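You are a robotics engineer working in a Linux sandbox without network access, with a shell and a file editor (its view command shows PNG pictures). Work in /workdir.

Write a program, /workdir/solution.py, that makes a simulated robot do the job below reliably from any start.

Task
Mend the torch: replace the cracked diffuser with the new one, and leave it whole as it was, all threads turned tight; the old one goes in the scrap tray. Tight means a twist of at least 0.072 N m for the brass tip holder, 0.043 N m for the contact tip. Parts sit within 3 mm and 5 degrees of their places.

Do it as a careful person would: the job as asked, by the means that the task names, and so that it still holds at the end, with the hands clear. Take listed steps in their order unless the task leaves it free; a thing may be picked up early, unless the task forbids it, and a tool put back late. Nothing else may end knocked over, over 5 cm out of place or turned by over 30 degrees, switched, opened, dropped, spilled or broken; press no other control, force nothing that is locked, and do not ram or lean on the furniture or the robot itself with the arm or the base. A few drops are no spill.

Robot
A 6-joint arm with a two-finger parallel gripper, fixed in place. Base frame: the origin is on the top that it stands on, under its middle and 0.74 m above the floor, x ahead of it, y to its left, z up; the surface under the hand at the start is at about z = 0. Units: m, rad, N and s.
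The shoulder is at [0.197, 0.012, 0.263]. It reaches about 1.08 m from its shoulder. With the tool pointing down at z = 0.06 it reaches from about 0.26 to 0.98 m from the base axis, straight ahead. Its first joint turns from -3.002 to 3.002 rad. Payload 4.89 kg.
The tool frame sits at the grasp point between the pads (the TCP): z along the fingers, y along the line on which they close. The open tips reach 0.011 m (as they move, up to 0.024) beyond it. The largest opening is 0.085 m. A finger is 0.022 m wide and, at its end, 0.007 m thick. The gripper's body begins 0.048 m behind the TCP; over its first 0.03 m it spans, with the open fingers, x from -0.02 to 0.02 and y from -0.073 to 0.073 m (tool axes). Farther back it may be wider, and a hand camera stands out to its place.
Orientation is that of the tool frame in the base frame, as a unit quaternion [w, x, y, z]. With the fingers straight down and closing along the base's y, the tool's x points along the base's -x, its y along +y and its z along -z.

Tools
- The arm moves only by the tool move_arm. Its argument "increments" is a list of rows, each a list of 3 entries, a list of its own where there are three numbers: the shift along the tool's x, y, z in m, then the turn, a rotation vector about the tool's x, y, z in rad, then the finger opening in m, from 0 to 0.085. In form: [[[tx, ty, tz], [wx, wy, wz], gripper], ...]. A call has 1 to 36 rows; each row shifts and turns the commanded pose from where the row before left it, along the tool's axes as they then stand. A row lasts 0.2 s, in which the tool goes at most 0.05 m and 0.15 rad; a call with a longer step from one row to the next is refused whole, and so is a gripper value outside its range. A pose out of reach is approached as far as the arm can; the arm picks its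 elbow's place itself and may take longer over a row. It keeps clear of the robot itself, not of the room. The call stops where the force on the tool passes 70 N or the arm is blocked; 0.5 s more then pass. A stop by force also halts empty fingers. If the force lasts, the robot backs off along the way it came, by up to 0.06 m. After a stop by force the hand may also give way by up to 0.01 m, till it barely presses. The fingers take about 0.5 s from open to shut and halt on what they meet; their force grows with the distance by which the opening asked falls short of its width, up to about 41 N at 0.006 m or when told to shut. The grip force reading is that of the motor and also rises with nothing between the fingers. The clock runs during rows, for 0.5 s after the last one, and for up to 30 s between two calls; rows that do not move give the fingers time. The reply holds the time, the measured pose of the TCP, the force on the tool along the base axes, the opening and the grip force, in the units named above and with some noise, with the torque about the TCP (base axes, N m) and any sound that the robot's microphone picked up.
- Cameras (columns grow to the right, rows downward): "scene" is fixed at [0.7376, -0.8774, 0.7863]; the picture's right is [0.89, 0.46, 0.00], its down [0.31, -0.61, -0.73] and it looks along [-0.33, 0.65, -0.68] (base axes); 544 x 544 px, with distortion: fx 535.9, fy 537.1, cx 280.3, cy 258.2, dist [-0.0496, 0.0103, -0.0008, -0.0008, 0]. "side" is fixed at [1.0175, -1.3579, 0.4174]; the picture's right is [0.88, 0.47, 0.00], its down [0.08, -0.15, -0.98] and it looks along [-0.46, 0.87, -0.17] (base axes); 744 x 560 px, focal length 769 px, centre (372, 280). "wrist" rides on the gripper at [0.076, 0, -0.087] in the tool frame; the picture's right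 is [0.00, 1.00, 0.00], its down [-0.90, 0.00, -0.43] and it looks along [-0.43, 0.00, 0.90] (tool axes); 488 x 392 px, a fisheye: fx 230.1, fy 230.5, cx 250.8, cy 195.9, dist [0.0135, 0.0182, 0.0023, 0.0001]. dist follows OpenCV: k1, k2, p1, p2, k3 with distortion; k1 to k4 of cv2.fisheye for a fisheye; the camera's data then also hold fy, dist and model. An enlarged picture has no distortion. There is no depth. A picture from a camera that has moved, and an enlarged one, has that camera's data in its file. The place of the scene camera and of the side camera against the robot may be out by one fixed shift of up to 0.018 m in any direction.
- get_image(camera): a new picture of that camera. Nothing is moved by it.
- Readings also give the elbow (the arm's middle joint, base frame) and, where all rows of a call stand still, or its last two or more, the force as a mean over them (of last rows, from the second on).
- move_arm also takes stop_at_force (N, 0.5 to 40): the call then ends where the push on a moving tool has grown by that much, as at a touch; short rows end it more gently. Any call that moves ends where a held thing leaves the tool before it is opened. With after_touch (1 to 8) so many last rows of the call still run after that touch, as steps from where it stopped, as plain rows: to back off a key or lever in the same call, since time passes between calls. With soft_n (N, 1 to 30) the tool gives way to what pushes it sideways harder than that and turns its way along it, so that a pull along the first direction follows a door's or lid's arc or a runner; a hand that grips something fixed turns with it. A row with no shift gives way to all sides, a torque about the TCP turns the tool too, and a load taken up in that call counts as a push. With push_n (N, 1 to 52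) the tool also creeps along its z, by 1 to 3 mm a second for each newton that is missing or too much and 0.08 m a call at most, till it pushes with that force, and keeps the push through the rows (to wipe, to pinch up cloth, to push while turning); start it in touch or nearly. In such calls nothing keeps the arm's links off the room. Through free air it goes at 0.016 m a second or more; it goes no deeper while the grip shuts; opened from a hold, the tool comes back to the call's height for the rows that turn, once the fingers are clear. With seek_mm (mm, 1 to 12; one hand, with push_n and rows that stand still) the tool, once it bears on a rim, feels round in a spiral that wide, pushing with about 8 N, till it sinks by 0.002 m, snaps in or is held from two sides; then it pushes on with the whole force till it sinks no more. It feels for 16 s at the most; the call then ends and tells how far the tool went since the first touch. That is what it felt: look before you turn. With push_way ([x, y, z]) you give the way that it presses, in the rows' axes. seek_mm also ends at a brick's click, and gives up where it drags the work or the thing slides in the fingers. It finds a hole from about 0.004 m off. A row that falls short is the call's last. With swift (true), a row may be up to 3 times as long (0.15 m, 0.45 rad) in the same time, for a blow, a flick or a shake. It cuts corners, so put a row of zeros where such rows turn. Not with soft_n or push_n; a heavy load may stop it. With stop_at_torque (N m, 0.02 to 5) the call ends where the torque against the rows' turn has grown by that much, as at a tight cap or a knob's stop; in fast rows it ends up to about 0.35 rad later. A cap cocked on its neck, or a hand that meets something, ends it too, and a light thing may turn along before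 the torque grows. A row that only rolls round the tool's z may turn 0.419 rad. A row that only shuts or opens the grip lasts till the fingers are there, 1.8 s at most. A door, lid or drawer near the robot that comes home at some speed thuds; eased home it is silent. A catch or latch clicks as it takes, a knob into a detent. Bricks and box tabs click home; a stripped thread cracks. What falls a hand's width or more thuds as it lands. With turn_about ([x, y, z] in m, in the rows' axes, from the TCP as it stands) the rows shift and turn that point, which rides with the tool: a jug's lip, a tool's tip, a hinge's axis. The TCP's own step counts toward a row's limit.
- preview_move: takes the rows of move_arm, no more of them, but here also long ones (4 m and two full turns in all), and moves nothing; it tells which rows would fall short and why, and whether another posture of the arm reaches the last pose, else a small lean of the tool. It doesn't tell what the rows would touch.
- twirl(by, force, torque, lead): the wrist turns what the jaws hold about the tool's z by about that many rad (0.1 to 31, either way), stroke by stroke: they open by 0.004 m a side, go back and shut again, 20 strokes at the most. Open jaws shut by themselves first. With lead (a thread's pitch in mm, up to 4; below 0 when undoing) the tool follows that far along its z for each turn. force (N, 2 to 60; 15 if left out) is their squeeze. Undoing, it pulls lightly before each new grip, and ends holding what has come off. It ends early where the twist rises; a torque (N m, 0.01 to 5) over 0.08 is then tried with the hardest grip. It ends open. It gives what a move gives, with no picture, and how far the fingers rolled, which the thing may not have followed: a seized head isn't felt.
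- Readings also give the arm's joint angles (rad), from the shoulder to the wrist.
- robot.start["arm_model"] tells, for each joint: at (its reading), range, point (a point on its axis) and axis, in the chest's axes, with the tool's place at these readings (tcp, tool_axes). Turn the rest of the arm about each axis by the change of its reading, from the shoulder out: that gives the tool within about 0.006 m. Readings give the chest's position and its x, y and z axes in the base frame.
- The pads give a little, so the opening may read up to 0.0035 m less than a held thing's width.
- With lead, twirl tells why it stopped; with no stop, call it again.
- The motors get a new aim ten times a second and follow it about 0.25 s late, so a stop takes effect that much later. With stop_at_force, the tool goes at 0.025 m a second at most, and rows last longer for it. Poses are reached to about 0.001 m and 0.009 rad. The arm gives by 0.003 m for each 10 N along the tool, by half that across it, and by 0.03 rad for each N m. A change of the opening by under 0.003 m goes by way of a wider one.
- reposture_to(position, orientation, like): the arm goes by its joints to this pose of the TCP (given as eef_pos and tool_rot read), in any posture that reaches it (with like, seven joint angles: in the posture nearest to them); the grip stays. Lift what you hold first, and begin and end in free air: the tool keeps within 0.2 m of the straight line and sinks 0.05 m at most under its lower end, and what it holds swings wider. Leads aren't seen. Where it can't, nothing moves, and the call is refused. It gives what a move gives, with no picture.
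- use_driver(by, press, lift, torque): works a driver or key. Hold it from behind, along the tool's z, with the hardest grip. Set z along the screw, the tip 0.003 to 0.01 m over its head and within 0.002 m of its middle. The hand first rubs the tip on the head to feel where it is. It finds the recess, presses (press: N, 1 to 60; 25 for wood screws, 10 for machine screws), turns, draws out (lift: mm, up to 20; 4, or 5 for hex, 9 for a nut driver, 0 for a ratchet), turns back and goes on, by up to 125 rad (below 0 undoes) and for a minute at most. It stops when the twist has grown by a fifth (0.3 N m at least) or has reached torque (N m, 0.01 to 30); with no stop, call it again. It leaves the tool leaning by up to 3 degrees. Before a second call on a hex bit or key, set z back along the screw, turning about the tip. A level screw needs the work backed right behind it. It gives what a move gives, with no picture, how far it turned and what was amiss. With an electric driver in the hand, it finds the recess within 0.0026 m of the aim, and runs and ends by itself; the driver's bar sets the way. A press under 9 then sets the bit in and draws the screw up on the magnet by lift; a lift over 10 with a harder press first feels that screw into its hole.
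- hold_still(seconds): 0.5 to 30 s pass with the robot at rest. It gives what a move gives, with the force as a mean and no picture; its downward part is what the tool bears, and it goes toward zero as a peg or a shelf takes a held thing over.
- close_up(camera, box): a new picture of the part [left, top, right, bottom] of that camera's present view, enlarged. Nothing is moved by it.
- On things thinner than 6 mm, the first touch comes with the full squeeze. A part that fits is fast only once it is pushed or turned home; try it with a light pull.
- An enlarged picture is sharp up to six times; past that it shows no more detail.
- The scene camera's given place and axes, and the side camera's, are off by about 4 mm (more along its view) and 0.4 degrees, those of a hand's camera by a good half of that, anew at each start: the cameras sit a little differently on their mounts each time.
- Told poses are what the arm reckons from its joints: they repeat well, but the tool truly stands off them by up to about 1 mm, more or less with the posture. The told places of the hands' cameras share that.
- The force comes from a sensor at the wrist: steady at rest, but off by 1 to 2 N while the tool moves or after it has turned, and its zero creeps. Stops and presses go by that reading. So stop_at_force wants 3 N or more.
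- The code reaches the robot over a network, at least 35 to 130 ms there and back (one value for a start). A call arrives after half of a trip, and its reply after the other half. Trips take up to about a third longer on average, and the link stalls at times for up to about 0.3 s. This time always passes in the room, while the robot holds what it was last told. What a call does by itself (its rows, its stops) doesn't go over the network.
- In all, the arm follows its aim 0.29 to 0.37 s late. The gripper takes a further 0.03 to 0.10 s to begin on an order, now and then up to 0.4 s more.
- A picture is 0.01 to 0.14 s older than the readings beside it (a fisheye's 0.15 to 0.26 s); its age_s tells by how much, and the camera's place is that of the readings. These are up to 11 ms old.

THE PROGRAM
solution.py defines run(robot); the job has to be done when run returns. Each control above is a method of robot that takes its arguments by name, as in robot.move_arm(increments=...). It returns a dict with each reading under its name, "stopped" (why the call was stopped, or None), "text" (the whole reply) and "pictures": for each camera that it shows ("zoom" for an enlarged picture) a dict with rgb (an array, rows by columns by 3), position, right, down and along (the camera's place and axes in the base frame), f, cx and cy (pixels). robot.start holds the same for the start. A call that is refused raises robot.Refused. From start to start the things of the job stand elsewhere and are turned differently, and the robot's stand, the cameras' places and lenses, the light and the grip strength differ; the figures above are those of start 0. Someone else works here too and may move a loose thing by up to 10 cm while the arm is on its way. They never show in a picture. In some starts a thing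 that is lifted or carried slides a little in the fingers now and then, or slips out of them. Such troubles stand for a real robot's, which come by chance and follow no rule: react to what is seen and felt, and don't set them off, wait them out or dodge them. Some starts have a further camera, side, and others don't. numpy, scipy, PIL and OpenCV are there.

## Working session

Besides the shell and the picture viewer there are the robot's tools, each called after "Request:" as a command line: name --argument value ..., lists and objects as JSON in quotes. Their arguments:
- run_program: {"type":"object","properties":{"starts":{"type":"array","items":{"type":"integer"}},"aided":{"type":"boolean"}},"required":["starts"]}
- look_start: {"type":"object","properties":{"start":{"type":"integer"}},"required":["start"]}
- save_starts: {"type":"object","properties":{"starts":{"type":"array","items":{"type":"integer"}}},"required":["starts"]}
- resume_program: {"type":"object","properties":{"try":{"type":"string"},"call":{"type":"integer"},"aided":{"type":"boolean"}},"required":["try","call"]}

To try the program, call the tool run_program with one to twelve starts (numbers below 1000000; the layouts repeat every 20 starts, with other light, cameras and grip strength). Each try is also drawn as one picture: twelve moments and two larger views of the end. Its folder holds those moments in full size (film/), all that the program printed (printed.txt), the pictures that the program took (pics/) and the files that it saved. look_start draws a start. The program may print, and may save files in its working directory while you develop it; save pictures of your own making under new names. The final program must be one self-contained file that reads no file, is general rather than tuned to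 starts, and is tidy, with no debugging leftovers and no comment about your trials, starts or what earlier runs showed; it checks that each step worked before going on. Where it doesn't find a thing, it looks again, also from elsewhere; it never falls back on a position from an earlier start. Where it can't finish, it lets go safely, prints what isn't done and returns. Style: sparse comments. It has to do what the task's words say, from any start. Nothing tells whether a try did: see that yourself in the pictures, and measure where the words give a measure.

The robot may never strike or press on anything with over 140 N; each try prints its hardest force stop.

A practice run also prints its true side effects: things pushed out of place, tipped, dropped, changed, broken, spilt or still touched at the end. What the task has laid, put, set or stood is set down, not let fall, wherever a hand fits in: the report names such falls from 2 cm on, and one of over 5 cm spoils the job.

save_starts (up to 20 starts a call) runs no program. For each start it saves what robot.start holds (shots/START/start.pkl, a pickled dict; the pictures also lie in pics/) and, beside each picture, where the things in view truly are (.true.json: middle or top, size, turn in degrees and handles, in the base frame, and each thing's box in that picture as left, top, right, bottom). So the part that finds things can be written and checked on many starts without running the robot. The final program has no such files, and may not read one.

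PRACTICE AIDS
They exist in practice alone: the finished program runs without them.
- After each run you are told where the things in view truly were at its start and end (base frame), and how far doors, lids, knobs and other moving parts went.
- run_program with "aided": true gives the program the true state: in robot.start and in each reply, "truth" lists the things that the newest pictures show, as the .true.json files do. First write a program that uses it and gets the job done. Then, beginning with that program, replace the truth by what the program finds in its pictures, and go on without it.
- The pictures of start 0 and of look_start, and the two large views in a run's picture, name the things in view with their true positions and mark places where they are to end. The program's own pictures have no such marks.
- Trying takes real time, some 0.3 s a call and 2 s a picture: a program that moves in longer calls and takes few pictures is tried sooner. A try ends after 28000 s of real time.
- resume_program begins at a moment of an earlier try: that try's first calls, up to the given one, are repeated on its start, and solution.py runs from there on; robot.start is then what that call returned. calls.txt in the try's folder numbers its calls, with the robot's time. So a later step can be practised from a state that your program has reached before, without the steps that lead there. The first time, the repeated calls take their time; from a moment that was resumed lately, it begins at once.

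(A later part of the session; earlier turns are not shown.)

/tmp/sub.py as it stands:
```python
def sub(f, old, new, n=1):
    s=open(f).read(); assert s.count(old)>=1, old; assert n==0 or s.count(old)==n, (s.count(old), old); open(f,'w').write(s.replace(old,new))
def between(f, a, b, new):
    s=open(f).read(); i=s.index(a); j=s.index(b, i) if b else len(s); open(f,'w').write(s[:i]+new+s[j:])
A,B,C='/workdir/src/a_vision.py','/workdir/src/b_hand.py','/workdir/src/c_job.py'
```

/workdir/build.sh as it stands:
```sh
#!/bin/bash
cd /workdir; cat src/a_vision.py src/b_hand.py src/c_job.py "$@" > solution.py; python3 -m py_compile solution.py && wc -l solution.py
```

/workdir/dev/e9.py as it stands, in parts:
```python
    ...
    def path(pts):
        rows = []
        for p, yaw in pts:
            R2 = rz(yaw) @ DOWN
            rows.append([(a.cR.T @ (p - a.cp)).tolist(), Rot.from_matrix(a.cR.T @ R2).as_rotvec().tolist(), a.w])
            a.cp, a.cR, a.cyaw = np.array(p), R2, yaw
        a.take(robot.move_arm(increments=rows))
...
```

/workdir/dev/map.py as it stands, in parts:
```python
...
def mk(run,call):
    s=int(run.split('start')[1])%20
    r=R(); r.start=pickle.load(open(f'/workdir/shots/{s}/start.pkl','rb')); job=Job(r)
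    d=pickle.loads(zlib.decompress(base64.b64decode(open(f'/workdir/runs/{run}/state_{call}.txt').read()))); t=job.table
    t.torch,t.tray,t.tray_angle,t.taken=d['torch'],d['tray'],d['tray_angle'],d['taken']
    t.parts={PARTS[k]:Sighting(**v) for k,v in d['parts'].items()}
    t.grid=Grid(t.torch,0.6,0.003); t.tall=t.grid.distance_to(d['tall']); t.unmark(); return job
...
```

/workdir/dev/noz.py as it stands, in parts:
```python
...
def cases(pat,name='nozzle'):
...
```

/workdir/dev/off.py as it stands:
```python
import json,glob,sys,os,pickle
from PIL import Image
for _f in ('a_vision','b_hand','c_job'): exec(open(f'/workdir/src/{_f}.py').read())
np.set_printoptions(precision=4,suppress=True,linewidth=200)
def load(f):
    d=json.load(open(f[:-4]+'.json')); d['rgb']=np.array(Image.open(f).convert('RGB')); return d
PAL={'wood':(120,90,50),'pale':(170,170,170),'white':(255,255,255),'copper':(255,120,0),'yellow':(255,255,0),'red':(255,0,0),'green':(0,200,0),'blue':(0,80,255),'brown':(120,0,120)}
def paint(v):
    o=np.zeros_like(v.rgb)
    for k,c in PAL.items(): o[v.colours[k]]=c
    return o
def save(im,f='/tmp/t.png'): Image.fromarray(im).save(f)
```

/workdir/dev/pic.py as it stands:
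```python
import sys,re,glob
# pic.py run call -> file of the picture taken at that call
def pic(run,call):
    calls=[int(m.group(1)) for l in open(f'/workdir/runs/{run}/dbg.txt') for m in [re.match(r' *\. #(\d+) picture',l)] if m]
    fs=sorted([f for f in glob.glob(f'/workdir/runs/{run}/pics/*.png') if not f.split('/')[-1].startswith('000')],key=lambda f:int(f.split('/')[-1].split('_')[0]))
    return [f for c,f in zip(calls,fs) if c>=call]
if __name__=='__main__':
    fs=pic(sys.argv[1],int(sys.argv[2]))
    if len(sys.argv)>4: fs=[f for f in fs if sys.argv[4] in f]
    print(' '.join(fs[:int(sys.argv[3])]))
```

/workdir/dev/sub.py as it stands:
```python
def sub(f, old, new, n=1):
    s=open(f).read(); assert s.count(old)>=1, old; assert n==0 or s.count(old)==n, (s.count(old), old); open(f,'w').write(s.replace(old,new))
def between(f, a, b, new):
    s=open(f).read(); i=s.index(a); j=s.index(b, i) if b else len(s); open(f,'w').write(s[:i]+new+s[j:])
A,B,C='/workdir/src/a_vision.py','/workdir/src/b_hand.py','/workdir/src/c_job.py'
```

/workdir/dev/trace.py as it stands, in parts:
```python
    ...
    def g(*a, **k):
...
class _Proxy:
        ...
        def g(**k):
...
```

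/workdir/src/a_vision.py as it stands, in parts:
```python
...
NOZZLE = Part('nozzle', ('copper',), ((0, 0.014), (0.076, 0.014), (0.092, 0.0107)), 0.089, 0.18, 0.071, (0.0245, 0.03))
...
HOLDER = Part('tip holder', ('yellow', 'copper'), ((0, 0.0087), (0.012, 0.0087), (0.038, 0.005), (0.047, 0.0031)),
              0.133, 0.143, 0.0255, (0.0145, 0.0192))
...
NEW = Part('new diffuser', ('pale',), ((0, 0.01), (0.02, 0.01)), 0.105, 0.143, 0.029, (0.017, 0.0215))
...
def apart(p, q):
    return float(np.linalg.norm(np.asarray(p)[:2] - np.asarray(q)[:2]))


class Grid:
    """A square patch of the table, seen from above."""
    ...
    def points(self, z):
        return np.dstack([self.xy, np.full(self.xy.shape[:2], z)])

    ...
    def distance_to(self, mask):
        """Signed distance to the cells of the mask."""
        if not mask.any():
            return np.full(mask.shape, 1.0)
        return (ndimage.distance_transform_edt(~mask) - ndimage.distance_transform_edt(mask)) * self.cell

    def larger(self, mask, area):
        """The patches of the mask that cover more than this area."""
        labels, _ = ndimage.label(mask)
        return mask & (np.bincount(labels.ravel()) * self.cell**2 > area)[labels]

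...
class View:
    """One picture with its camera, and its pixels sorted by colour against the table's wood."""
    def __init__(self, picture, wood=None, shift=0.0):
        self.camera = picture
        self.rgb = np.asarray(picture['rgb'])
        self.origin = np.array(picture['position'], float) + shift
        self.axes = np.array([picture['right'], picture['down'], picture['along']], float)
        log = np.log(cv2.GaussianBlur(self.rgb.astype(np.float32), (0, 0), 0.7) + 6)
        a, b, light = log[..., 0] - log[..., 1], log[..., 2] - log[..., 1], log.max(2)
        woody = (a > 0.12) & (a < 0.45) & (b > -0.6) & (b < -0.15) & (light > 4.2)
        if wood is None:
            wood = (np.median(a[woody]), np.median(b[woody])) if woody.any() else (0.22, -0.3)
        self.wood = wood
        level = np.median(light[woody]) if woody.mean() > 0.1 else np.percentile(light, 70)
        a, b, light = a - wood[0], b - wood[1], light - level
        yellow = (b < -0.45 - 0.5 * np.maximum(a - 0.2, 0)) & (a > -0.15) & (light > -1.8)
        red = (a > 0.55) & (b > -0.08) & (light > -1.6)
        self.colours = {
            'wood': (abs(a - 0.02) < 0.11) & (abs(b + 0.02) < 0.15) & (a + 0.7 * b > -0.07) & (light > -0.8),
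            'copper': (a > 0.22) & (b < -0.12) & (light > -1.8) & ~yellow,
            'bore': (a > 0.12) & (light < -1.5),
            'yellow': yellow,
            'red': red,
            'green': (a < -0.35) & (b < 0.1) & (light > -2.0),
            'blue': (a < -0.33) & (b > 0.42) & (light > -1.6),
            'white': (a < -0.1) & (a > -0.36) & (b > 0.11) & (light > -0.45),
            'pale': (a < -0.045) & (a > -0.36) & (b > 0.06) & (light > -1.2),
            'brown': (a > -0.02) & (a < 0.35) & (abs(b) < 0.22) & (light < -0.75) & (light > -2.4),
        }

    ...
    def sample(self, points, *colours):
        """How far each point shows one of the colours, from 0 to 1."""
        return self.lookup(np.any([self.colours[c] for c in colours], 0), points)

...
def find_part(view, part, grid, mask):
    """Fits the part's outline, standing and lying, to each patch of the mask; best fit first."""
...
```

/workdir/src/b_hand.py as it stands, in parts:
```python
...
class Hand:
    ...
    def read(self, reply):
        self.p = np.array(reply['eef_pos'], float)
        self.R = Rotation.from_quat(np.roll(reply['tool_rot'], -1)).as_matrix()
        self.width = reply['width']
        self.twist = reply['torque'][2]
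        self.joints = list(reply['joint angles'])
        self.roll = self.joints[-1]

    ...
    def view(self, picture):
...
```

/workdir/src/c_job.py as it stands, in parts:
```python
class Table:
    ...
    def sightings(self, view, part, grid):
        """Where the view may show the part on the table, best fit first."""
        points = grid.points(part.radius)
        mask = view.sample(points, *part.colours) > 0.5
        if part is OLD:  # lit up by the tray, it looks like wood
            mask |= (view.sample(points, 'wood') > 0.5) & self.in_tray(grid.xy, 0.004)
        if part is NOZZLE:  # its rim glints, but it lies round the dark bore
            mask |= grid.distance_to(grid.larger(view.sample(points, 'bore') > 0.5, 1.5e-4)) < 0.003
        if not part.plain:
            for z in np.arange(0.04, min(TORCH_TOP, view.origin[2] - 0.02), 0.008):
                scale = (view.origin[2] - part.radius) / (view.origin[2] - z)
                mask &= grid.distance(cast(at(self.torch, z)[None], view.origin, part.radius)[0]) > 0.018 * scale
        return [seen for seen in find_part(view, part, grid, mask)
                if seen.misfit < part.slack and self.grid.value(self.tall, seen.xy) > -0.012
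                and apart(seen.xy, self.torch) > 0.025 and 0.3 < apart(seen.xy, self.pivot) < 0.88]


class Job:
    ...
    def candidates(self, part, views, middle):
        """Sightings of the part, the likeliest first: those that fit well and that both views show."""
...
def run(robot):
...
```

View /tmp/t.png

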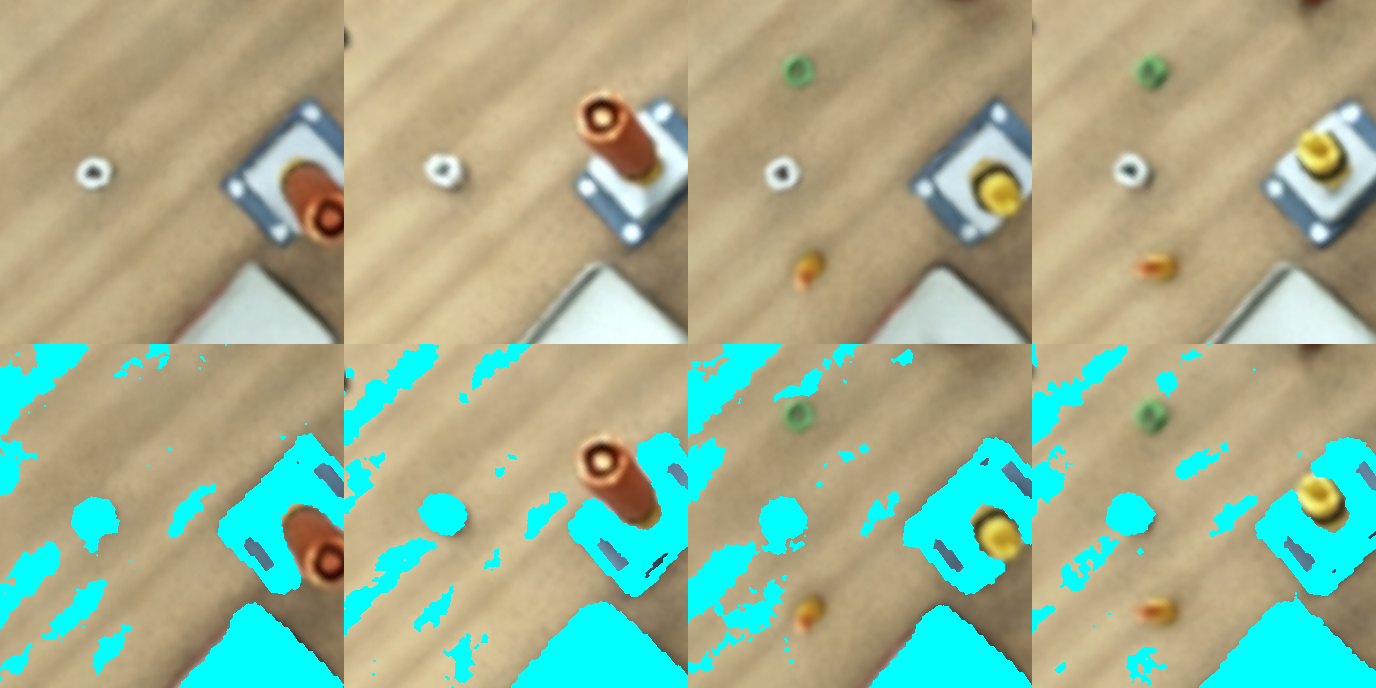

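```bash
cd /workdir; cat dev/map.py | head -30; grep -n "'pale'\|'white'" src/*
```

```text
exec(open('/workdir/dev/off.py').read())
import zlib,base64
PARTS={p.name:p for p in (NOZZLE,GUARD,HOLDER,RING,OLD,NEW)}
class R: pass
def mk(run,call):
    s=int(run.split('start')[1])%20
    r=R(); r.start=pickle.load(open(f'/workdir/shots/{s}/start.pkl','rb')); job=Job(r)
    d=pickle.loads(zlib.decompress(base64.b64decode(open(f'/workdir/runs/{run}/state_{call}.txt').read()))); t=job.table
    t.torch,t.tray,t.tray_angle,t.taken=d['torch'],d['tray'],d['tray_angle'],d['taken']
    t.parts={PARTS[k]:Sighting(**v) for k,v in d['parts'].items()}
    t.grid=Grid(t.torch,0.6,0.003); t.tall=t.grid.distance_to(d['tall']); t.unmark(); return job
def draw(job,part=None,marks=()):
    t=job.table; im=np.full(t.taken.shape+(3,),200,np.uint8); im[t.taken]=(90,90,90); im[t.tall<0]=(40,40,100)
    if part: im[t.freedom(part)>0]=(160,255,160)
    for p,s in t.parts.items(): im[t.grid.distance(s.xy)<p.radius]=(255,0,0)
    im[t.grid.distance(t.torch)<0.014]=(255,140,0); im[t.grid.distance(job.hand.pivot)<0.02]=(0,255,255)
    for xy in marks: im[t.grid.distance(xy)<0.005]=(255,0,255)
    return im[::-1,::-1].copy()
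def state(run,step):
    for l in open(f'/workdir/runs/{run}/dbg.txt'):
        if l.startswith(f'== step {step} '): return int(l.split()[-1])
src/a_vision.py:70:        return self.colours[0] in ('pale', 'brown')
src/a_vision.py:89:NEW = Part('new diffuser', ('pale',), ((0, 0.01), (0.02, 0.01)), 0.105, 0.143, 0.029, (0.017, 0.0215))
src/a_vision.py:186:            'white': (a < -0.1) & (a > -0.36) & (b > 0.11) & (light > -0.45),
src/a_vision.py:187:            'pale': (a < -0.045) & (a > -0.36) & (b > 0.06) & (light > -1.2),
src/a_vision.py:213:        for colour in ('white', 'pale', 'brown'):
src/a_vision.py:249:    pale = np.mean([v.sample(points, 'white') - v.sample(points, 'wood') for v in views], 0)
```

```bash
cd /workdir; cat dev/off.py | head -8; cat > dev/cand2.py <<'E'
exec(open('/workdir/dev/map.py').read())
import re,sys
sys.path.insert(0,'/workdir/dev')
from pic import pic
from multiprocessing import Pool
def one(run):
    st=sorted(int(f.split('_')[-1][:-4]) for f in glob.glob(f'/workdir/runs/{run}/state_*.txt'))[0]
    job=mk(run,st); t=job.table
    wood=pickle.loads(zlib.decompress(base64.b64decode(open(f'/workdir/runs/{run}/state_{st}.txt').read())))['wood']
    views=[View(load(f)) for f in pic(run,0)[:2]]
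    s=int(run.split('start')[1])%20
    tr=json.load(open(glob.glob(f'/workdir/shots/{s}/pics/*scene.true.json')[0]))
    tr=tr['things'] if isinstance(tr,dict) and 'things' in tr else tr
    xy=[x['centre'][:2] for x in tr if x['name']=='diffuser'][0]
    c=job.candidates(NEW,views,t.torch); r=[i for i,x in enumerate(c) if apart(x.xy,xy)<0.012]
    out='%s r%s/%d'%(run[9:],r[0] if r else '-',len(c))
    cur=None; ms=[]
    for l in open(f'/workdir/runs/{run}/dbg.txt'):
        m=re.search(r'> inspect\((.*?) S\((\S+) (\S+)',l)
        if m: cur=m.group(1)=='new diffuser' and np.array([float(m.group(2)),float(m.group(3))]); last=None
        m=re.search(r'#(\d+) picture',l)
        if m: last=int(m.group(1))
        m=re.search(r'< inspect\(new diffuser.*= S.*mis=([\d.]+)',l)
        if m:
            f=t.sightings(View(load(pic(run,last)[0]),wood),NEW,Grid(cur,0.11,0.0005))
            if not f or f[0].misfit>0.5 or float(m.group(1))>0.5: ms.append('%s>%s'%(m.group(1),'%.2f'%f[0].misfit if f else None))
    return out+' '+','.join(ms)
runs=[os.path.basename(p) for a in sys.argv[1:] for p in sorted(glob.glob(f'/workdir/runs/{a}_start*'))]
print('| '.join(Pool(2).map(one,runs)))
E
./build.sh; python3 dev/cand2.py 034 042 045 047
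python3 - <<'E'
exec(open('dev/sub.py').read())
sub(A,"""        red = (a > 0.55)""","""        grey = (a < -0.1) & (a > -0.36) & (b > 0.11) & (light > -1.2)
        red = (a > 0.55)""")
sub(A,"'white': (a < -0.1) & (a > -0.36) & (b > 0.11) & (light > -0.45),","'grey': grey,\n            'white': grey & (light > -0.45),")
sub(A,"for colour in ('white', 'pale', 'brown'):","for colour in ('grey', 'white', 'pale', 'brown'):")
sub(C,"""        if part is NOZZLE:  # its rim""","""        if part is NEW:  # streaks in the wood may be as pale as its sides, but not as grey as its middle
            mask &= grid.distance_to(grid.larger(view.sample(points, 'grey') > 0.5, 5e-5)) < 0.005
        if part is NOZZLE:  # its rim""")
E
./build.sh;  python3 dev/cand2.py 034 042 045 047
```

```text
import json,glob,sys,os,pickle
from PIL import Image
for _f in ('a_vision','b_hand','c_job'): exec(open(f'/workdir/src/{_f}.py').read())
np.set_printoptions(precision=4,suppress=True,linewidth=200)
def load(f):
    d=json.load(open(f[:-4]+'.json')); d['rgb']=np.array(Image.open(f).convert('RGB')); return d
PAL={'wood':(120,90,50),'pale':(170,170,170),'white':(255,255,255),'copper':(255,120,0),'yellow':(255,255,0),'red':(255,0,0),'green':(0,200,0),'blue':(0,80,255),'brown':(120,0,120)}
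def paint(v):
1332 solution.py
35 r0/6 | 36 r0/3 | 37 r0/4 | 38 r0/5 | 39 r0/2 | 40 r0/5 | 41 r0/3 | 42 r0/2 | 43 r0/8 | 44 r0/3 | 45 r0/4 | 48 r0/13 | 47 r0/5 | 49 r0/5 | 50 r0/8 | 51 r0/2 | 52 r0/3 | 53 r0/4 | 54 r0/3 | 55 r0/6 | 56 r0/3 | 57 r0/7 | 58 r0/4 | 59 r0/1 | 60 r0/3 | 61 r0/3 | 62 r0/4 | 63 r0/5 | 64 r0/4 0.52>0.43| 65 r0/2 | 66 r0/7 0.59>0.56,0.56>0.58| 67 r2/18 0.74>0.74| 68 r0/6 | 69 r0/4 | 70 r0/3 | 71 r0/5 | 73 r0/4 | 74 r0/5 | 75 r0/7 | 76 r0/9 | 77 r0/7 | 78 r0/6 | 79 r0/8 | 80 r0/4 | 81 r0/3 | 82 r0/5 | 83 r0/2 | 88 r0/5 
1336 solution.py
35 r0/2 | 36 r0/2 | 37 r0/1 | 38 r0/3 | 39 r0/2 0.34>1.21| 40 r0/3 | 41 r0/1 0.19>0.54| 42 r0/2 | 43 r0/3 | 44 r0/1 | 45 r0/3 | 48 r0/4 | 47 r0/1 | 49 r0/1 | 50 r0/2 | 51 r0/1 | 52 r0/1 | 53 r0/3 | 54 r0/2 | 55 r0/2 | 56 r0/1 | 57 r0/2 | 58 r0/3 | 59 r0/3 | 60 r0/1 | 61 r0/1 | 62 r0/1 0.41>1.41| 63 r0/1 | 64 r0/1 0.52>0.43| 65 r0/1 | 66 r0/3 0.59>0.56,0.56>0.62| 67 r0/1 0.74>0.74| 68 r0/1 | 69 r0/2 | 70 r0/4 | 71 r0/3 | 73 r0/1 | 74 r0/3 | 75 r0/2 | 76 r0/2 | 77 r0/2 | 78 r0/3 | 79 r0/3 | 80 r0/1 0.34>1.39| 81 r0/2 0.39>0.59| 82 r0/3 0.47>0.59| 83 r0/4 | 88 r0/2 
```

```bash
cd /workdir; python3 - <<'E'
exec(open('dev/sub.py').read())
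sub(C,"> 0.5, 5e-5)) < 0.005","> 0.5, 5e-5)) < 0.013")
E
python3 dev/cand2.py 032 034 042 045 047
```

```text
26 r0/1 | 27 r0/1 | 28 r0/1 | 29 r0/1 | 30 r0/3 | 31 r0/2 | 32 r0/2 | 33 r0/1 0.61>0.60,0.58>0.58| 35 r0/2 | 36 r0/1 | 37 r0/1 | 38 r0/3 | 39 r0/2 | 40 r0/3 | 41 r0/1 | 42 r0/3 | 43 r0/3 | 44 r0/1 | 45 r0/3 | 48 r0/5 | 47 r0/1 | 49 r0/1 | 50 r0/3 | 51 r0/1 | 52 r0/1 | 53 r0/3 | 54 r0/3 | 55 r0/2 | 56 r0/1 | 57 r0/2 | 58 r0/3 | 59 r0/1 | 60 r0/1 | 61 r0/1 | 62 r0/1 | 63 r0/1 | 64 r0/1 0.52>0.43| 65 r0/2 | 66 r0/3 0.59>0.56,0.56>0.58| 67 r0/1 0.74>0.74| 68 r0/2 | 69 r0/2 | 70 r0/2 | 71 r0/4 | 73 r0/1 | 74 r0/2 | 75 r0/2 | 76 r0/2 | 77 r0/2 | 78 r0/3 | 79 r0/2 | 80 r0/1 | 81 r0/2 | 82 r0/2 | 83 r0/2 | 88 r0/2 
```

```bash
cd /workdir; cp -r src bak/src_v6; python3 - <<'E'
import sys,re
exec(open('dev/noz.py').read().split("if __name__")[0])
ims=[]
for run,c,f,xy,wood in cases(['045','047','042'],'tip holder'):
    if run[9:] not in ('66','52','76','88'): continue
    d=load(f); v=View(d,wood); g=Grid(xy,0.11,0.0005)
    s=find_part(v,HOLDER,g,v.sample(g.points(HOLDER.radius),*HOLDER.colours)>0.5)
    if s and s[0].misfit>1.5:
        print(run,c,s[0]); im=d['rgb'].copy(); im[v.colours['copper']]=(0,255,255); im[v.colours['yellow']]=(255,255,0)
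        ims.append(np.vstack([cv2.resize(x,(220,220)) for x in (d['rgb'],im)]))
Image.fromarray(np.hstack(ims[:6])).save('/tmp/t.png')
E
```

```text
042_start52 216 Sighting(xy=array([ 0.5143865 , -0.44353982]), way=None, misfit=np.float64(1.6501922827971875), upturned=False)
047_start76 142 Sighting(xy=array([ 0.46650694, -0.4989776 ]), way=None, misfit=np.float64(1.6693527713239782), upturned=False)
047_start76 253 Sighting(xy=array([ 0.46192037, -0.49727133]), way=None, misfit=np.float64(1.5035266054087273), upturned=False)
047_start88 229 Sighting(xy=array([0.48442365, 0.05285456]), way=None, misfit=np.float64(1.727465326687551), upturned=False)
```

View /tmp/t.png

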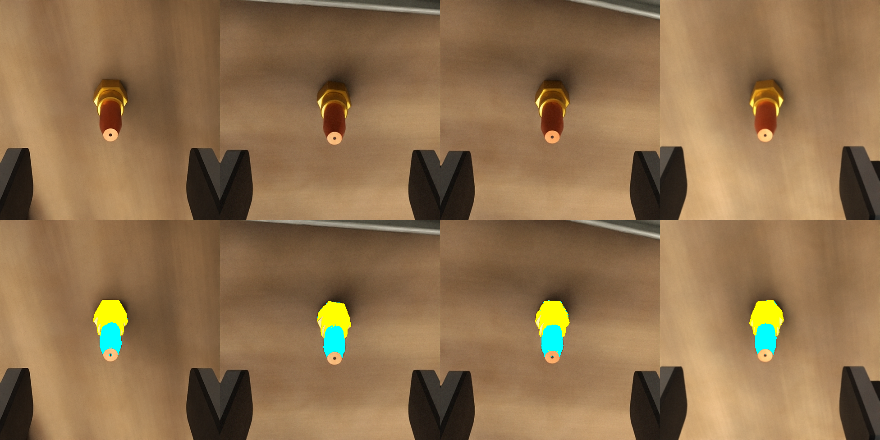

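```bash
cd /workdir; ./build.sh; awk 'length > 120' solution.py | wc -l; grep -n 'open(\|print(\|import \|pickle\|truth' solution.py; echo; grep -n '#' solution.py | sed 's/.*#/#/' ; sed -n '/    def persist/,$p' solution.py; md5sum solution.py
```

```text
1336 solution.py
0
2:from dataclasses import dataclass
3:from itertools import product
5:import cv2
6:import numpy as np
7:from scipy import ndimage, optimize
8:from scipy.spatial.transform import Rotation
1272:                print(f'Mishap: {trouble}.')
1292:                print(f'Mishap: {trouble}.')
1330:        print('The torch is mended.')
1332:        print(f'Stopped: {trouble}. Not done: ' + '; '.join(name for name, _, _ in steps) + '.')
1336:        print(f'The hand could not be cleared: {trouble}.')

# tilts of the hand at which it takes a lying part and stands it up
# (height over the foot, radius)
# height of the foot on the torch
# top of what it is lifted over
# height of the TCP over the foot in a grip
# least and greatest opening in a good grip
# the part's middle
# heading from foot to top where it lies, None where it stands
# Outline of the hand in tool axes: fingertips, knuckles, body, camera and flange.
# much of it is so flat that a finger may stand on it
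# lit up by the tray, it looks like wood
# streaks in the wood may be as pale as its sides, but not as grey as its middle
# its rim glints, but it lies round the dark bore
# Sideways shifts that are tried in turn where a part catches on the torch.
# measured less nominal height of the torch
# the held part's axis, in tool axes
# height at which the held part last met something
# failed grips in a row
# Moving about
# Looking
# its outline does not tell its ends apart
# Parts on the table
# if it touches there again elsewhere, it has slid in the fingers
# the nozzle may hide the part, and it leaves the hand no room
# Parts that have fallen
# Parts on the torch
# Mishaps
    def persist(self, step, part, height):
        """Takes a step, and again after each mishap. height: the part's over its seat, None if it is elsewhere."""
        mishaps = 0
        while True:
            try:
                if mishaps:
                    self.let_go()
                    height = self.probe(part)
                    if height is not None:
                        self.table.parts.pop(part, None)
                return step(part, height)
            except Trouble as trouble:
                mishaps += trouble.cost
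                if mishaps >= 10:
                    raise
                print(f'Mishap: {trouble}.')

    def let_go(self, level=0.24):
        """Leaves what is held on the torch or on the table, and lifts the open hand."""
        hand = self.hand
        part = hand.load
        if part and not (apart(hand.p, self.table.torch) < 0.01 and hand.p[2] - part.hold < part.post - 0.004):
            try:
                self.park(part)
            except Trouble:
                if hand.load:
                    hand.touch(0.012, 3)
        hand.set_fingers(max(0.04, min(hand.width + 0.012, 0.085)))
        hand.anchor()
        hand.go(hand.within_reach(hand.aim, max(hand.aim[2], level)))
        if hand.tilt:
            hand.go(tilt=0.0)


def plan(job):
    steps = [('find the torch', job.find_torch, ())]
    steps += [(f'take off the {p.name}', job.persist, (job.take_off, p, 0.0))
              for p in (NOZZLE, GUARD, HOLDER, RING, OLD)]
    steps += [(f'fit the {p.name}', job.persist, (job.put_on, p, None)) for p in (NEW, RING, HOLDER)]
    steps += [('tighten the contact tip', job.persist, (job.tighten_tip, HOLDER, 0.0))]
    steps += [(f'fit the {p.name}', job.persist, (job.put_on, p, None)) for p in (GUARD, NOZZLE)]
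    steps += [('see the cracked diffuser in the tray', job.check_scrap, ())]
    return steps


def run(robot):
    job = Job(robot)
    steps = plan(job)
    try:
        while steps:
            _, step, arguments = steps[0]
            step(*arguments)
            steps.pop(0)
        print('The torch is mended.')
    except (Trouble, robot.Refused) as trouble:
        print(f'Stopped: {trouble}. Not done: ' + '; '.join(name for name, _, _ in steps) + '.')
    try:
        job.let_go(0.34)
    except (Trouble, robot.Refused) as trouble:
        print(f'The hand could not be cleared: {trouble}.')
8eba354abb7f0d600f1bcef518254dae  solution.py
```

Request:
run_program --starts '[84,85,86,87,89,90,91,92,93,94]'

```text
start 84: the program ran to its end; ended at 597 s after 451 calls; force stops 0; side effects: none; picture: runs/049_start84/film.png
truly, at the start (base frame, m): diffuser middle [0.57, -0.309, 0.01], turned 171.0 degrees; spatter guard middle [0.484, -0.322, 0.146], turned -45.0 degrees; contact tip middle [0.484, -0.322, 0.164], turned -45.0 degrees; copper nozzle middle [0.484, -0.322, 0.135], turned -45.0 degrees; scrap top [0.576, -0.499, 0.004], turned -172.0 degrees; leaflet middle [0.648, -0.159, 0.133], turned -35.0 degrees
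truly, at the end (base frame, m): diffuser middle [0.485, -0.322, 0.115], turned 142.0 degrees; spatter guard middle [0.484, -0.322, 0.146], turned -52.0 degrees; contact tip middle [0.484, -0.322, 0.164], turned -134.0 degrees; copper nozzle middle [0.484, -0.322, 0.135], turned -140.0 degrees; cracked diffuser middle [0.578, -0.499, 0.014], turned -45.0 degrees; scrap top [0.576, -0.499, 0.004], turned -172.0 degrees; scrap tray middle [0.576, -0.499, 0.014], turned -172.0 degrees; leaflet middle [0.648, -0.159, 0.133], turned -35.0 degrees
The torch is mended.

start 85: the program ran to its end; ended at 623 s after 443 calls; force stops 0; side effects: none; picture: runs/049_start85/film.png
truly, at the start (base frame, m): diffuser middle [0.458, -0.335, 0.01], turned 27.0 degrees; spatter guard middle [0.414, -0.392, 0.146], turned -45.0 degrees; contact tip middle [0.414, -0.392, 0.164], turned -45.0 degrees; copper nozzle middle [0.414, -0.392, 0.135], turned -45.0 degrees; scrap top [0.393, -0.542, 0.004], turned 131.0 degrees; leaflet middle [0.556, -0.109, 0.133], turned -66.0 degrees
truly, at the end (base frame, m): diffuser middle [0.414, -0.392, 0.115], turned 43.0 degrees; spatter guard middle [0.414, -0.393, 0.146], turned -56.0 degrees; contact tip middle [0.414, -0.392, 0.164], turned -144.0 degrees; copper nozzle middle [0.414, -0.393, 0.135], turned -147.0 degrees; cracked diffuser middle [0.396, -0.542, 0.014], turned -60.0 degrees; scrap top [0.393, -0.542, 0.004], turned 131.0 degrees; scrap tray middle [0.393, -0.542, 0.014], turned 131.0 degrees
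The torch is mended.

start 86: the program ran to its end; ended at 633 s after 446 calls; force stops 0; side effects: none; picture: runs/049_start86/film.png
truly, at the start (base frame, m): diffuser middle [0.384, -0.315, 0.01], turned 115.0 degrees; spatter guard middle [0.449, -0.357, 0.146], turned -45.0 degrees; contact tip middle [0.449, -0.357, 0.164], turned -45.0 degrees; copper nozzle middle [0.449, -0.357, 0.135], turned -45.0 degrees; scrap top [0.629, -0.46, 0.004], turned -45.0 degrees
truly, at the end (base frame, m): diffuser middle [0.449, -0.357, 0.115], turned 96.0 degrees; contact tip middle [0.449, -0.357, 0.164], turned -136.0 degrees; copper nozzle middle [0.449, -0.357, 0.135], turned -123.0 degrees; cracked diffuser middle [0.632, -0.463, 0.014], turned -63.0 degrees; scrap top [0.629, -0.46, 0.004], turned -45.0 degrees; scrap tray middle [0.629, -0.46, 0.014], turned -45.0 degrees
The torch is mended.

start 87: the program ran to its end; ended at 584 s after 423 calls; force stops 0; side effects: none; picture: runs/049_start87/film.png
truly, at the start (base frame, m): diffuser middle [0.414, -0.392, 0.01], turned -99.0 degrees; contact tip middle [0.414, -0.251, 0.164], turned -45.0 degrees; copper nozzle middle [0.414, -0.251, 0.135], turned -45.0 degrees; scrap top [0.547, -0.289, 0.004], turned -41.0 degrees; leaflet middle [0.614, 0.001, 0.133], turned -34.0 degrees
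truly, at the end (base frame, m): diffuser middle [0.414, -0.251, 0.115], turned -102.0 degrees; spatter guard middle [0.414, -0.251, 0.146], turned -41.0 degrees; contact tip middle [0.414, -0.251, 0.164], turned -132.0 degrees; copper nozzle middle [0.414, -0.252, 0.135], turned -140.0 degrees; cracked diffuser middle [0.549, -0.287, 0.014], turned -36.0 degrees; scrap top [0.547, -0.289, 0.004], turned -41.0 degrees; scrap tray middle [0.547, -0.289, 0.014], turned -41.0 degrees; leaflet middle [0.614, 0.001, 0.133], turned -34.0 degrees
The torch is mended.

start 89: the program ran to its end; ended at 577 s after 435 calls; force stops 0; side effects: none; picture: runs/049_start89/film.png
truly, at the start (base frame, m): diffuser middle [0.6, -0.359, 0.01], turned 86.0 degrees; contact tip middle [0.484, -0.322, 0.164], turned -45.0 degrees; copper nozzle middle [0.484, -0.322, 0.135], turned -45.0 degrees; scrap top [0.546, -0.532, 0.004], turned 56.0 degrees
truly, at the end (base frame, m): diffuser middle [0.484, -0.322, 0.115], turned 83.0 degrees; contact tip middle [0.484, -0.322, 0.164], turned -133.0 degrees; copper nozzle middle [0.485, -0.322, 0.135], turned -142.0 degrees; cracked diffuser middle [0.547, -0.532, 0.014], turned -70.0 degrees; scrap top [0.546, -0.532, 0.004], turned 56.0 degrees; scrap tray middle [0.546, -0.532, 0.014], turned 56.0 degrees
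The torch is mended.

start 90: the program ran to its end; ended at 711 s after 488 calls; force stops 0; side effects: none; picture: runs/049_start90/film.png
truly, at the start (base frame, m): diffuser middle [0.45, -0.502, 0.01], turned -13.0 degrees; spatter guard middle [0.414, -0.392, 0.146], turned -45.0 degrees; contact tip middle [0.414, -0.392, 0.164], turned -45.0 degrees; copper nozzle middle [0.414, -0.392, 0.135], turned -45.0 degrees; scrap top [0.548, -0.414, 0.004], turned -37.0 degrees
truly, at the end (base frame, m): diffuser middle [0.414, -0.392, 0.115], turned -12.0 degrees; spatter guard middle [0.414, -0.392, 0.146], turned -42.0 degrees; contact tip middle [0.414, -0.392, 0.164], turned -81.0 degrees; copper nozzle middle [0.414, -0.393, 0.136], turned -147.0 degrees; cracked diffuser middle [0.55, -0.411, 0.014], turned -24.0 degrees; scrap top [0.548, -0.414, 0.004], turned -36.0 degrees; scrap tray middle [0.548, -0.414, 0.014], turned -36.0 degrees; leaflet middle [0.724, -0.273, 0.133], turned -37.0 degrees
The torch is mended.

start 91: the program ran to its end; ended at 623 s after 433 calls; force stops 0; side effects: none; picture: runs/049_start91/film.png
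truly, at the start (base frame, m): diffuser middle [0.485, -0.546, 0.01], turned 135.0 degrees; contact tip middle [0.414, -0.392, 0.164], turned -45.0 degrees; copper nozzle middle [0.414, -0.392, 0.135], turned -45.0 degrees; scrap top [0.466, -0.325, 0.004], turned 146.0 degrees; leaflet middle [0.543, -0.099, 0.133], turned -48.0 degrees
truly, at the end (base frame, m): diffuser middle [0.414, -0.392, 0.115], turned 133.0 degrees; contact tip middle [0.414, -0.392, 0.164], turned 70.0 degrees; copper nozzle middle [0.414, -0.392, 0.135], turned -139.0 degrees; cracked diffuser middle [0.468, -0.323, 0.014], turned -94.0 degrees; scrap top [0.466, -0.325, 0.004], turned 146.0 degrees; scrap tray middle [0.466, -0.325, 0.014], turned 146.0 degrees; leaflet middle [0.543, -0.099, 0.133], turned -48.0 degrees
The torch is mended.

start 92: the program ran to its end; ended at 584 s after 432 calls; force stops 0; side effects: none; picture: runs/049_start92/film.png
truly, at the start (base frame, m): diffuser middle [0.38, -0.658, 0.01], turned -124.0 degrees; spatter guard middle [0.378, -0.428, 0.146], turned -45.0 degrees; contact tip middle [0.378, -0.428, 0.164], turned -45.0 degrees; copper nozzle middle [0.378, -0.428, 0.135], turned -45.0 degrees; scrap top [0.485, -0.604, 0.004], turned 37.0 degrees
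truly, at the end (base frame, m): diffuser middle [0.379, -0.428, 0.115], turned -124.0 degrees; contact tip middle [0.378, -0.428, 0.164], turned -27.0 degrees; copper nozzle middle [0.378, -0.428, 0.135], turned -118.0 degrees; cracked diffuser middle [0.486, -0.605, 0.014], turned -27.0 degrees; scrap top [0.485, -0.604, 0.004], turned 37.0 degrees; scrap tray middle [0.485, -0.604, 0.014], turned 37.0 degrees
The torch is mended.

start 93: the program ran to its end; ended at 641 s after 474 calls; force stops 0; side effects: none; picture: runs/049_start93/film.png
truly, at the start (base frame, m): diffuser middle [0.342, -0.344, 0.01], turned -155.0 degrees; contact tip middle [0.449, -0.286, 0.164], turned -45.0 degrees; copper nozzle middle [0.449, -0.286, 0.135], turned -45.0 degrees; scrap top [0.577, -0.324, 0.004], turned -31.0 degrees; leaflet middle [0.657, -0.051, 0.133], turned -54.0 degrees
truly, at the end (base frame, m): diffuser middle [0.449, -0.286, 0.115], turned -158.0 degrees; spatter guard middle [0.449, -0.286, 0.146], turned -48.0 degrees; contact tip middle [0.449, -0.286, 0.164], turned -73.0 degrees; copper nozzle middle [0.449, -0.286, 0.135], turned -121.0 degrees; cracked diffuser middle [0.579, -0.322, 0.014], turned -60.0 degrees; scrap top [0.577, -0.324, 0.004], turned -31.0 degrees; scrap tray middle [0.577, -0.324, 0.014], turned -31.0 degrees; leaflet middle [0.657, -0.051, 0.133], turned -54.0 degrees
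Mishap: the tip holder slipped out.
The torch is mended.

start 94: the program ran to its end; ended at 626 s after 464 calls; force stops 0; side effects: none; picture: runs/049_start94/film.png
truly, at the start (base frame, m): diffuser middle [0.563, -0.363, 0.01], turned 168.0 degrees; spatter guard middle [0.449, -0.357, 0.146], turned -45.0 degrees; contact tip middle [0.449, -0.357, 0.164], turned -45.0 degrees; copper nozzle middle [0.449, -0.357, 0.135], turned -45.0 degrees; scrap top [0.629, -0.46, 0.004], turned -45.0 degrees; leaflet middle [0.638, -0.21, 0.133], turned -50.0 degrees
truly, at the end (base frame, m): diffuser middle [0.449, -0.357, 0.115], turned 55.0 degrees; contact tip middle [0.449, -0.357, 0.164], turned -137.0 degrees; copper nozzle middle [0.449, -0.357, 0.135], turned -133.0 degrees; cracked diffuser middle [0.628, -0.46, 0.014], turned 59.0 degrees; scrap top [0.629, -0.46, 0.004], turned -45.0 degrees; scrap tray middle [0.629, -0.46, 0.014], turned -45.0 degrees; leaflet middle [0.638, -0.21, 0.133], turned -50.0 degrees
The torch is mended.
```

```bash
cd /workdir; md5sum solution.py runs/049_start84/solution.py; ls runs | tail -3
```

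```text
8eba354abb7f0d600f1bcef518254dae  solution.py
8eba354abb7f0d600f1bcef518254dae  runs/049_start84/solution.py
049_start92
049_start93
049_start94
```

Request:
run_program --starts '[95,96,97,98,99,100,101,102,103,108]'

```text
start 95: the program ran to its end; ended at 672 s after 468 calls; force stops 0; side effects: none; picture: runs/050_start95/film.png
truly, at the start (base frame, m): diffuser middle [0.627, -0.33, 0.01], turned -57.0 degrees; spatter guard middle [0.52, -0.286, 0.146], turned -45.0 degrees; contact tip middle [0.52, -0.286, 0.164], turned -45.0 degrees; copper nozzle middle [0.52, -0.286, 0.135], turned -45.0 degrees; scrap top [0.546, -0.433, 0.004], turned -108.0 degrees
truly, at the end (base frame, m): diffuser middle [0.519, -0.287, 0.115], turned -56.0 degrees; spatter guard middle [0.52, -0.287, 0.146], turned -45.0 degrees; contact tip middle [0.52, -0.286, 0.164], turned -126.0 degrees; copper nozzle middle [0.52, -0.286, 0.135], turned -131.0 degrees; cracked diffuser middle [0.546, -0.431, 0.014], turned -72.0 degrees; scrap top [0.546, -0.433, 0.004], turned -108.0 degrees; scrap tray middle [0.546, -0.433, 0.014], turned -108.0 degrees
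Mishap: the nozzle is not seated.
The torch is mended.

start 96: the program ran to its end; ended at 590 s after 427 calls; force stops 0; side effects: none; picture: runs/050_start96/film.png
truly, at the start (base frame, m): diffuser middle [0.635, -0.535, 0.01], turned -77.0 degrees; copper nozzle middle [0.449, -0.357, 0.135], turned -45.0 degrees; scrap top [0.54, -0.438, 0.004], turned 128.0 degrees
truly, at the end (base frame, m): diffuser middle [0.449, -0.357, 0.115], turned -78.0 degrees; spatter guard middle [0.449, -0.357, 0.146], turned -58.0 degrees; contact tip middle [0.449, -0.357, 0.164], turned -51.0 degrees; copper nozzle middle [0.449, -0.357, 0.135], turned -53.0 degrees; cracked diffuser middle [0.542, -0.438, 0.014], turned -49.0 degrees; scrap top [0.54, -0.438, 0.004], turned 128.0 degrees; scrap tray middle [0.54, -0.438, 0.014], turned 128.0 degrees; leaflet middle [0.781, -0.206, 0.133], turned -64.0 degrees
The torch is mended.

start 97: the program ran to its end; ended at 597 s after 428 calls; force stops 0; side effects: none; picture: runs/050_start97/film.png
truly, at the start (base frame, m): diffuser middle [0.362, -0.23, 0.01], turned 65.0 degrees; spatter guard middle [0.414, -0.322, 0.146], turned -45.0 degrees; contact tip middle [0.414, -0.322, 0.164], turned -45.0 degrees; copper nozzle middle [0.414, -0.322, 0.135], turned -45.0 degrees; scrap top [0.581, -0.471, 0.004], turned 38.0 degrees
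truly, at the end (base frame, m): diffuser middle [0.414, -0.322, 0.115], turned 61.0 degrees; spatter guard middle [0.414, -0.322, 0.146], turned -113.0 degrees; contact tip middle [0.414, -0.322, 0.164], turned -139.0 degrees; copper nozzle middle [0.414, -0.322, 0.135], turned -62.0 degrees; cracked diffuser middle [0.584, -0.473, 0.014], turned -41.0 degrees; scrap top [0.581, -0.471, 0.004], turned 38.0 degrees; scrap tray middle [0.581, -0.471, 0.014], turned 38.0 degrees
The torch is mended.

start 98: the program ran to its end; ended at 734 s after 528 calls; force stops 0; side effects: none; picture: runs/050_start98/film.png
truly, at the start (base frame, m): diffuser middle [0.506, -0.493, 0.01], turned -155.0 degrees; spatter guard middle [0.449, -0.357, 0.146], turned -45.0 degrees; contact tip middle [0.449, -0.357, 0.164], turned -45.0 degrees; copper nozzle middle [0.449, -0.357, 0.135], turned -45.0 degrees; scrap top [0.629, -0.46, 0.004], turned -45.0 degrees; leaflet middle [0.582, -0.054, 0.133], turned -47.0 degrees
truly, at the end (base frame, m): diffuser middle [0.449, -0.358, 0.115], turned -155.0 degrees; spatter guard middle [0.449, -0.357, 0.146], turned -52.0 degrees; contact tip middle [0.449, -0.357, 0.164], turned -26.0 degrees; copper nozzle middle [0.449, -0.358, 0.135], turned -137.0 degrees; cracked diffuser middle [0.631, -0.462, 0.014], turned -61.0 degrees; scrap top [0.629, -0.46, 0.004], turned -45.0 degrees; scrap tray middle [0.629, -0.46, 0.014], turned -45.0 degrees
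Mishap: the tip holder slipped out.
The torch is mended.

start 99: the program ran to its end; ended at 611 s after 442 calls; force stops 0; side effects: none; picture: runs/050_start99/film.png
truly, at the start (base frame, m): diffuser middle [0.527, -0.449, 0.01], turned -104.0 degrees; contact tip middle [0.378, -0.428, 0.164], turned -45.0 degrees; copper nozzle middle [0.378, -0.428, 0.135], turned -45.0 degrees; scrap top [0.392, -0.594, 0.004], turned 0.0 degrees; leaflet middle [0.733, -0.214, 0.133], turned -49.0 degrees
truly, at the end (base frame, m): diffuser middle [0.378, -0.428, 0.115], turned -102.0 degrees; spatter guard middle [0.378, -0.428, 0.146], turned -61.0 degrees; contact tip middle [0.378, -0.428, 0.164], turned -144.0 degrees; copper nozzle middle [0.379, -0.428, 0.135], turned -129.0 degrees; cracked diffuser middle [0.393, -0.596, 0.014], turned -40.0 degrees; scrap top [0.392, -0.594, 0.004], turned 0.0 degrees; scrap tray middle [0.392, -0.594, 0.014], turned 0.0 degrees
The torch is mended.

start 100: the program ran to its end; ended at 598 s after 441 calls; force stops 0; side effects: none; picture: runs/050_start100/film.png
truly, at the start (base frame, m): diffuser middle [0.567, -0.261, 0.01], turned -96.0 degrees; spatter guard middle [0.484, -0.251, 0.146], turned -45.0 degrees; contact tip middle [0.484, -0.251, 0.164], turned -45.0 degrees; copper nozzle middle [0.484, -0.251, 0.135], turned -45.0 degrees; scrap top [0.607, -0.409, 0.004], turned -128.0 degrees; leaflet middle [0.668, -0.05, 0.133], turned -25.0 degrees
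truly, at the end (base frame, m): diffuser middle [0.484, -0.251, 0.115], turned -97.0 degrees; spatter guard middle [0.484, -0.251, 0.146], turned -114.0 degrees; contact tip middle [0.484, -0.251, 0.164], turned -122.0 degrees; copper nozzle middle [0.484, -0.251, 0.135], turned -72.0 degrees; cracked diffuser middle [0.607, -0.41, 0.014], turned -39.0 degrees; scrap top [0.607, -0.409, 0.004], turned -128.0 degrees; scrap tray middle [0.607, -0.409, 0.014], turned -128.0 degrees; leaflet middle [0.668, -0.05, 0.133], turned -25.0 degrees
The torch is mended.

start 101: the program ran to its end; ended at 621 s after 451 calls; force stops 0; side effects: none; picture: runs/050_start101/film.png
truly, at the start (base frame, m): diffuser middle [0.487, -0.438, 0.01], turned 94.0 degrees; spatter guard middle [0.378, -0.428, 0.146], turned -45.0 degrees; contact tip middle [0.378, -0.428, 0.164], turned -45.0 degrees; copper nozzle middle [0.378, -0.428, 0.135], turned -45.0 degrees; scrap top [0.547, -0.58, 0.004], turned 136.0 degrees; leaflet middle [0.533, -0.221, 0.133], turned -50.0 degrees
truly, at the end (base frame, m): diffuser middle [0.378, -0.428, 0.115], turned -8.0 degrees; spatter guard middle [0.378, -0.428, 0.146], turned -62.0 degrees; contact tip middle [0.378, -0.428, 0.164], turned -151.0 degrees; copper nozzle middle [0.378, -0.428, 0.135], turned -123.0 degrees; cracked diffuser middle [0.549, -0.581, 0.014], turned -22.0 degrees; scrap top [0.547, -0.58, 0.004], turned 136.0 degrees; scrap tray middle [0.547, -0.58, 0.014], turned 136.0 degrees; leaflet middle [0.533, -0.221, 0.133], turned -50.0 degrees
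The torch is mended.

start 102: the program ran to its end; ended at 609 s after 423 calls; force stops 0; side effects: none; picture: runs/050_start102/film.png
truly, at the start (base frame, m): diffuser middle [0.369, -0.253, 0.01], turned -110.0 degrees; spatter guard middle [0.378, -0.357, 0.146], turned -45.0 degrees; contact tip middle [0.378, -0.357, 0.164], turned -45.0 degrees; copper nozzle middle [0.378, -0.357, 0.135], turned -45.0 degrees; scrap top [0.52, -0.445, 0.004], turned 139.0 degrees; leaflet middle [0.58, -0.113, 0.133], turned -44.0 degrees
truly, at the end (base frame, m): diffuser middle [0.378, -0.357, 0.115], turned -109.0 degrees; spatter guard middle [0.378, -0.357, 0.146], turned -74.0 degrees; contact tip middle [0.378, -0.357, 0.164], turned -28.0 degrees; copper nozzle middle [0.378, -0.357, 0.135], turned -108.0 degrees; cracked diffuser middle [0.522, -0.444, 0.014], turned -19.0 degrees; scrap top [0.52, -0.445, 0.004], turned 139.0 degrees; scrap tray middle [0.52, -0.445, 0.014], turned 139.0 degrees; leaflet middle [0.58, -0.113, 0.133], turned -44.0 degrees
The torch is mended.

start 103: the program ran to its end; ended at 575 s after 418 calls; force stops 0; side effects: none; picture: runs/050_start103/film.png
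truly, at the start (base frame, m): diffuser middle [0.464, -0.622, 0.01], turned 0.0 degrees; spatter guard middle [0.343, -0.392, 0.146], turned -45.0 degrees; contact tip middle [0.343, -0.392, 0.164], turned -45.0 degrees; copper nozzle middle [0.343, -0.392, 0.135], turned -45.0 degrees; scrap top [0.462, -0.397, 0.004], turned 9.0 degrees; scrap tray middle [0.462, -0.397, 0.014], turned 9.0 degrees
truly, at the end (base frame, m): diffuser middle [0.343, -0.393, 0.115], turned 0.0 degrees; spatter guard middle [0.343, -0.393, 0.146], turned -69.0 degrees; contact tip middle [0.343, -0.392, 0.164], turned -147.0 degrees; copper nozzle middle [0.343, -0.393, 0.135], turned -123.0 degrees; cracked diffuser middle [0.463, -0.395, 0.014], turned -8.0 degrees; scrap top [0.462, -0.397, 0.004], turned 9.0 degrees; scrap tray middle [0.462, -0.397, 0.014], turned 9.0 degrees; leaflet middle [0.62, -0.129, 0.133], turned -36.0 degrees
The torch is mended.

start 108: the program ran to its end; ended at 564 s after 423 calls; force stops 0; side effects: none; picture: runs/050_start108/film.png
truly, at the start (base frame, m): diffuser middle [0.614, 0.285, 0.01], turned 87.0 degrees; copper nozzle middle [0.57, 0.165, 0.135], turned 0.0 degrees; scrap top [0.806, 0.105, 0.004], turned -118.0 degrees
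truly, at the end (base frame, m): diffuser middle [0.57, 0.165, 0.115], turned 85.0 degrees; contact tip middle [0.57, 0.165, 0.164], turned -78.0 degrees; copper nozzle middle [0.57, 0.165, 0.135], turned 2.0 degrees; cracked diffuser middle [0.81, 0.107, 0.014], turned 10.0 degrees; scrap top [0.806, 0.105, 0.004], turned -118.0 degrees; scrap tray middle [0.806, 0.105, 0.014], turned -118.0 degrees
The torch is mended.
```

```bash
cd /workdir && md5sum solution.py && wc -l solution.py && python3 -m py_compile solution.py && echo compiled && grep -n "open(\|pickle\|truth\|np.load\|imread\|imwrite" solution.py | head; ls runs/050_start98; for d in runs/049_start* runs/050_start*; do echo "== $d"; tail -n 6 $d/printed.txt; done
```

```text
8eba354abb7f0d600f1bcef518254dae  solution.py
1336 solution.py
compiled
calls.txt
film
film.png
pics
printed.txt
solution.py
== runs/049_start84
The torch is mended.
== runs/049_start85
The torch is mended.
== runs/049_start86
The torch is mended.
== runs/049_start87
The torch is mended.
== runs/049_start89
The torch is mended.
== runs/049_start90
The torch is mended.
== runs/049_start91
The torch is mended.
== runs/049_start92
The torch is mended.
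== runs/049_start93
Mishap: the tip holder slipped out.
The torch is mended.
== runs/049_start94
The torch is mended.
== runs/050_start100
The torch is mended.
== runs/050_start101
The torch is mended.
== runs/050_start102
The torch is mended.
== runs/050_start103
The torch is mended.
== runs/050_start108
The torch is mended.
== runs/050_start95
Mishap: the nozzle is not seated.
The torch is mended.
== runs/050_start96
The torch is mended.
== runs/050_start97
The torch is mended.
== runs/050_start98
Mishap: the tip holder slipped out.
The torch is mended.
== runs/050_start99
The torch is mended.
```

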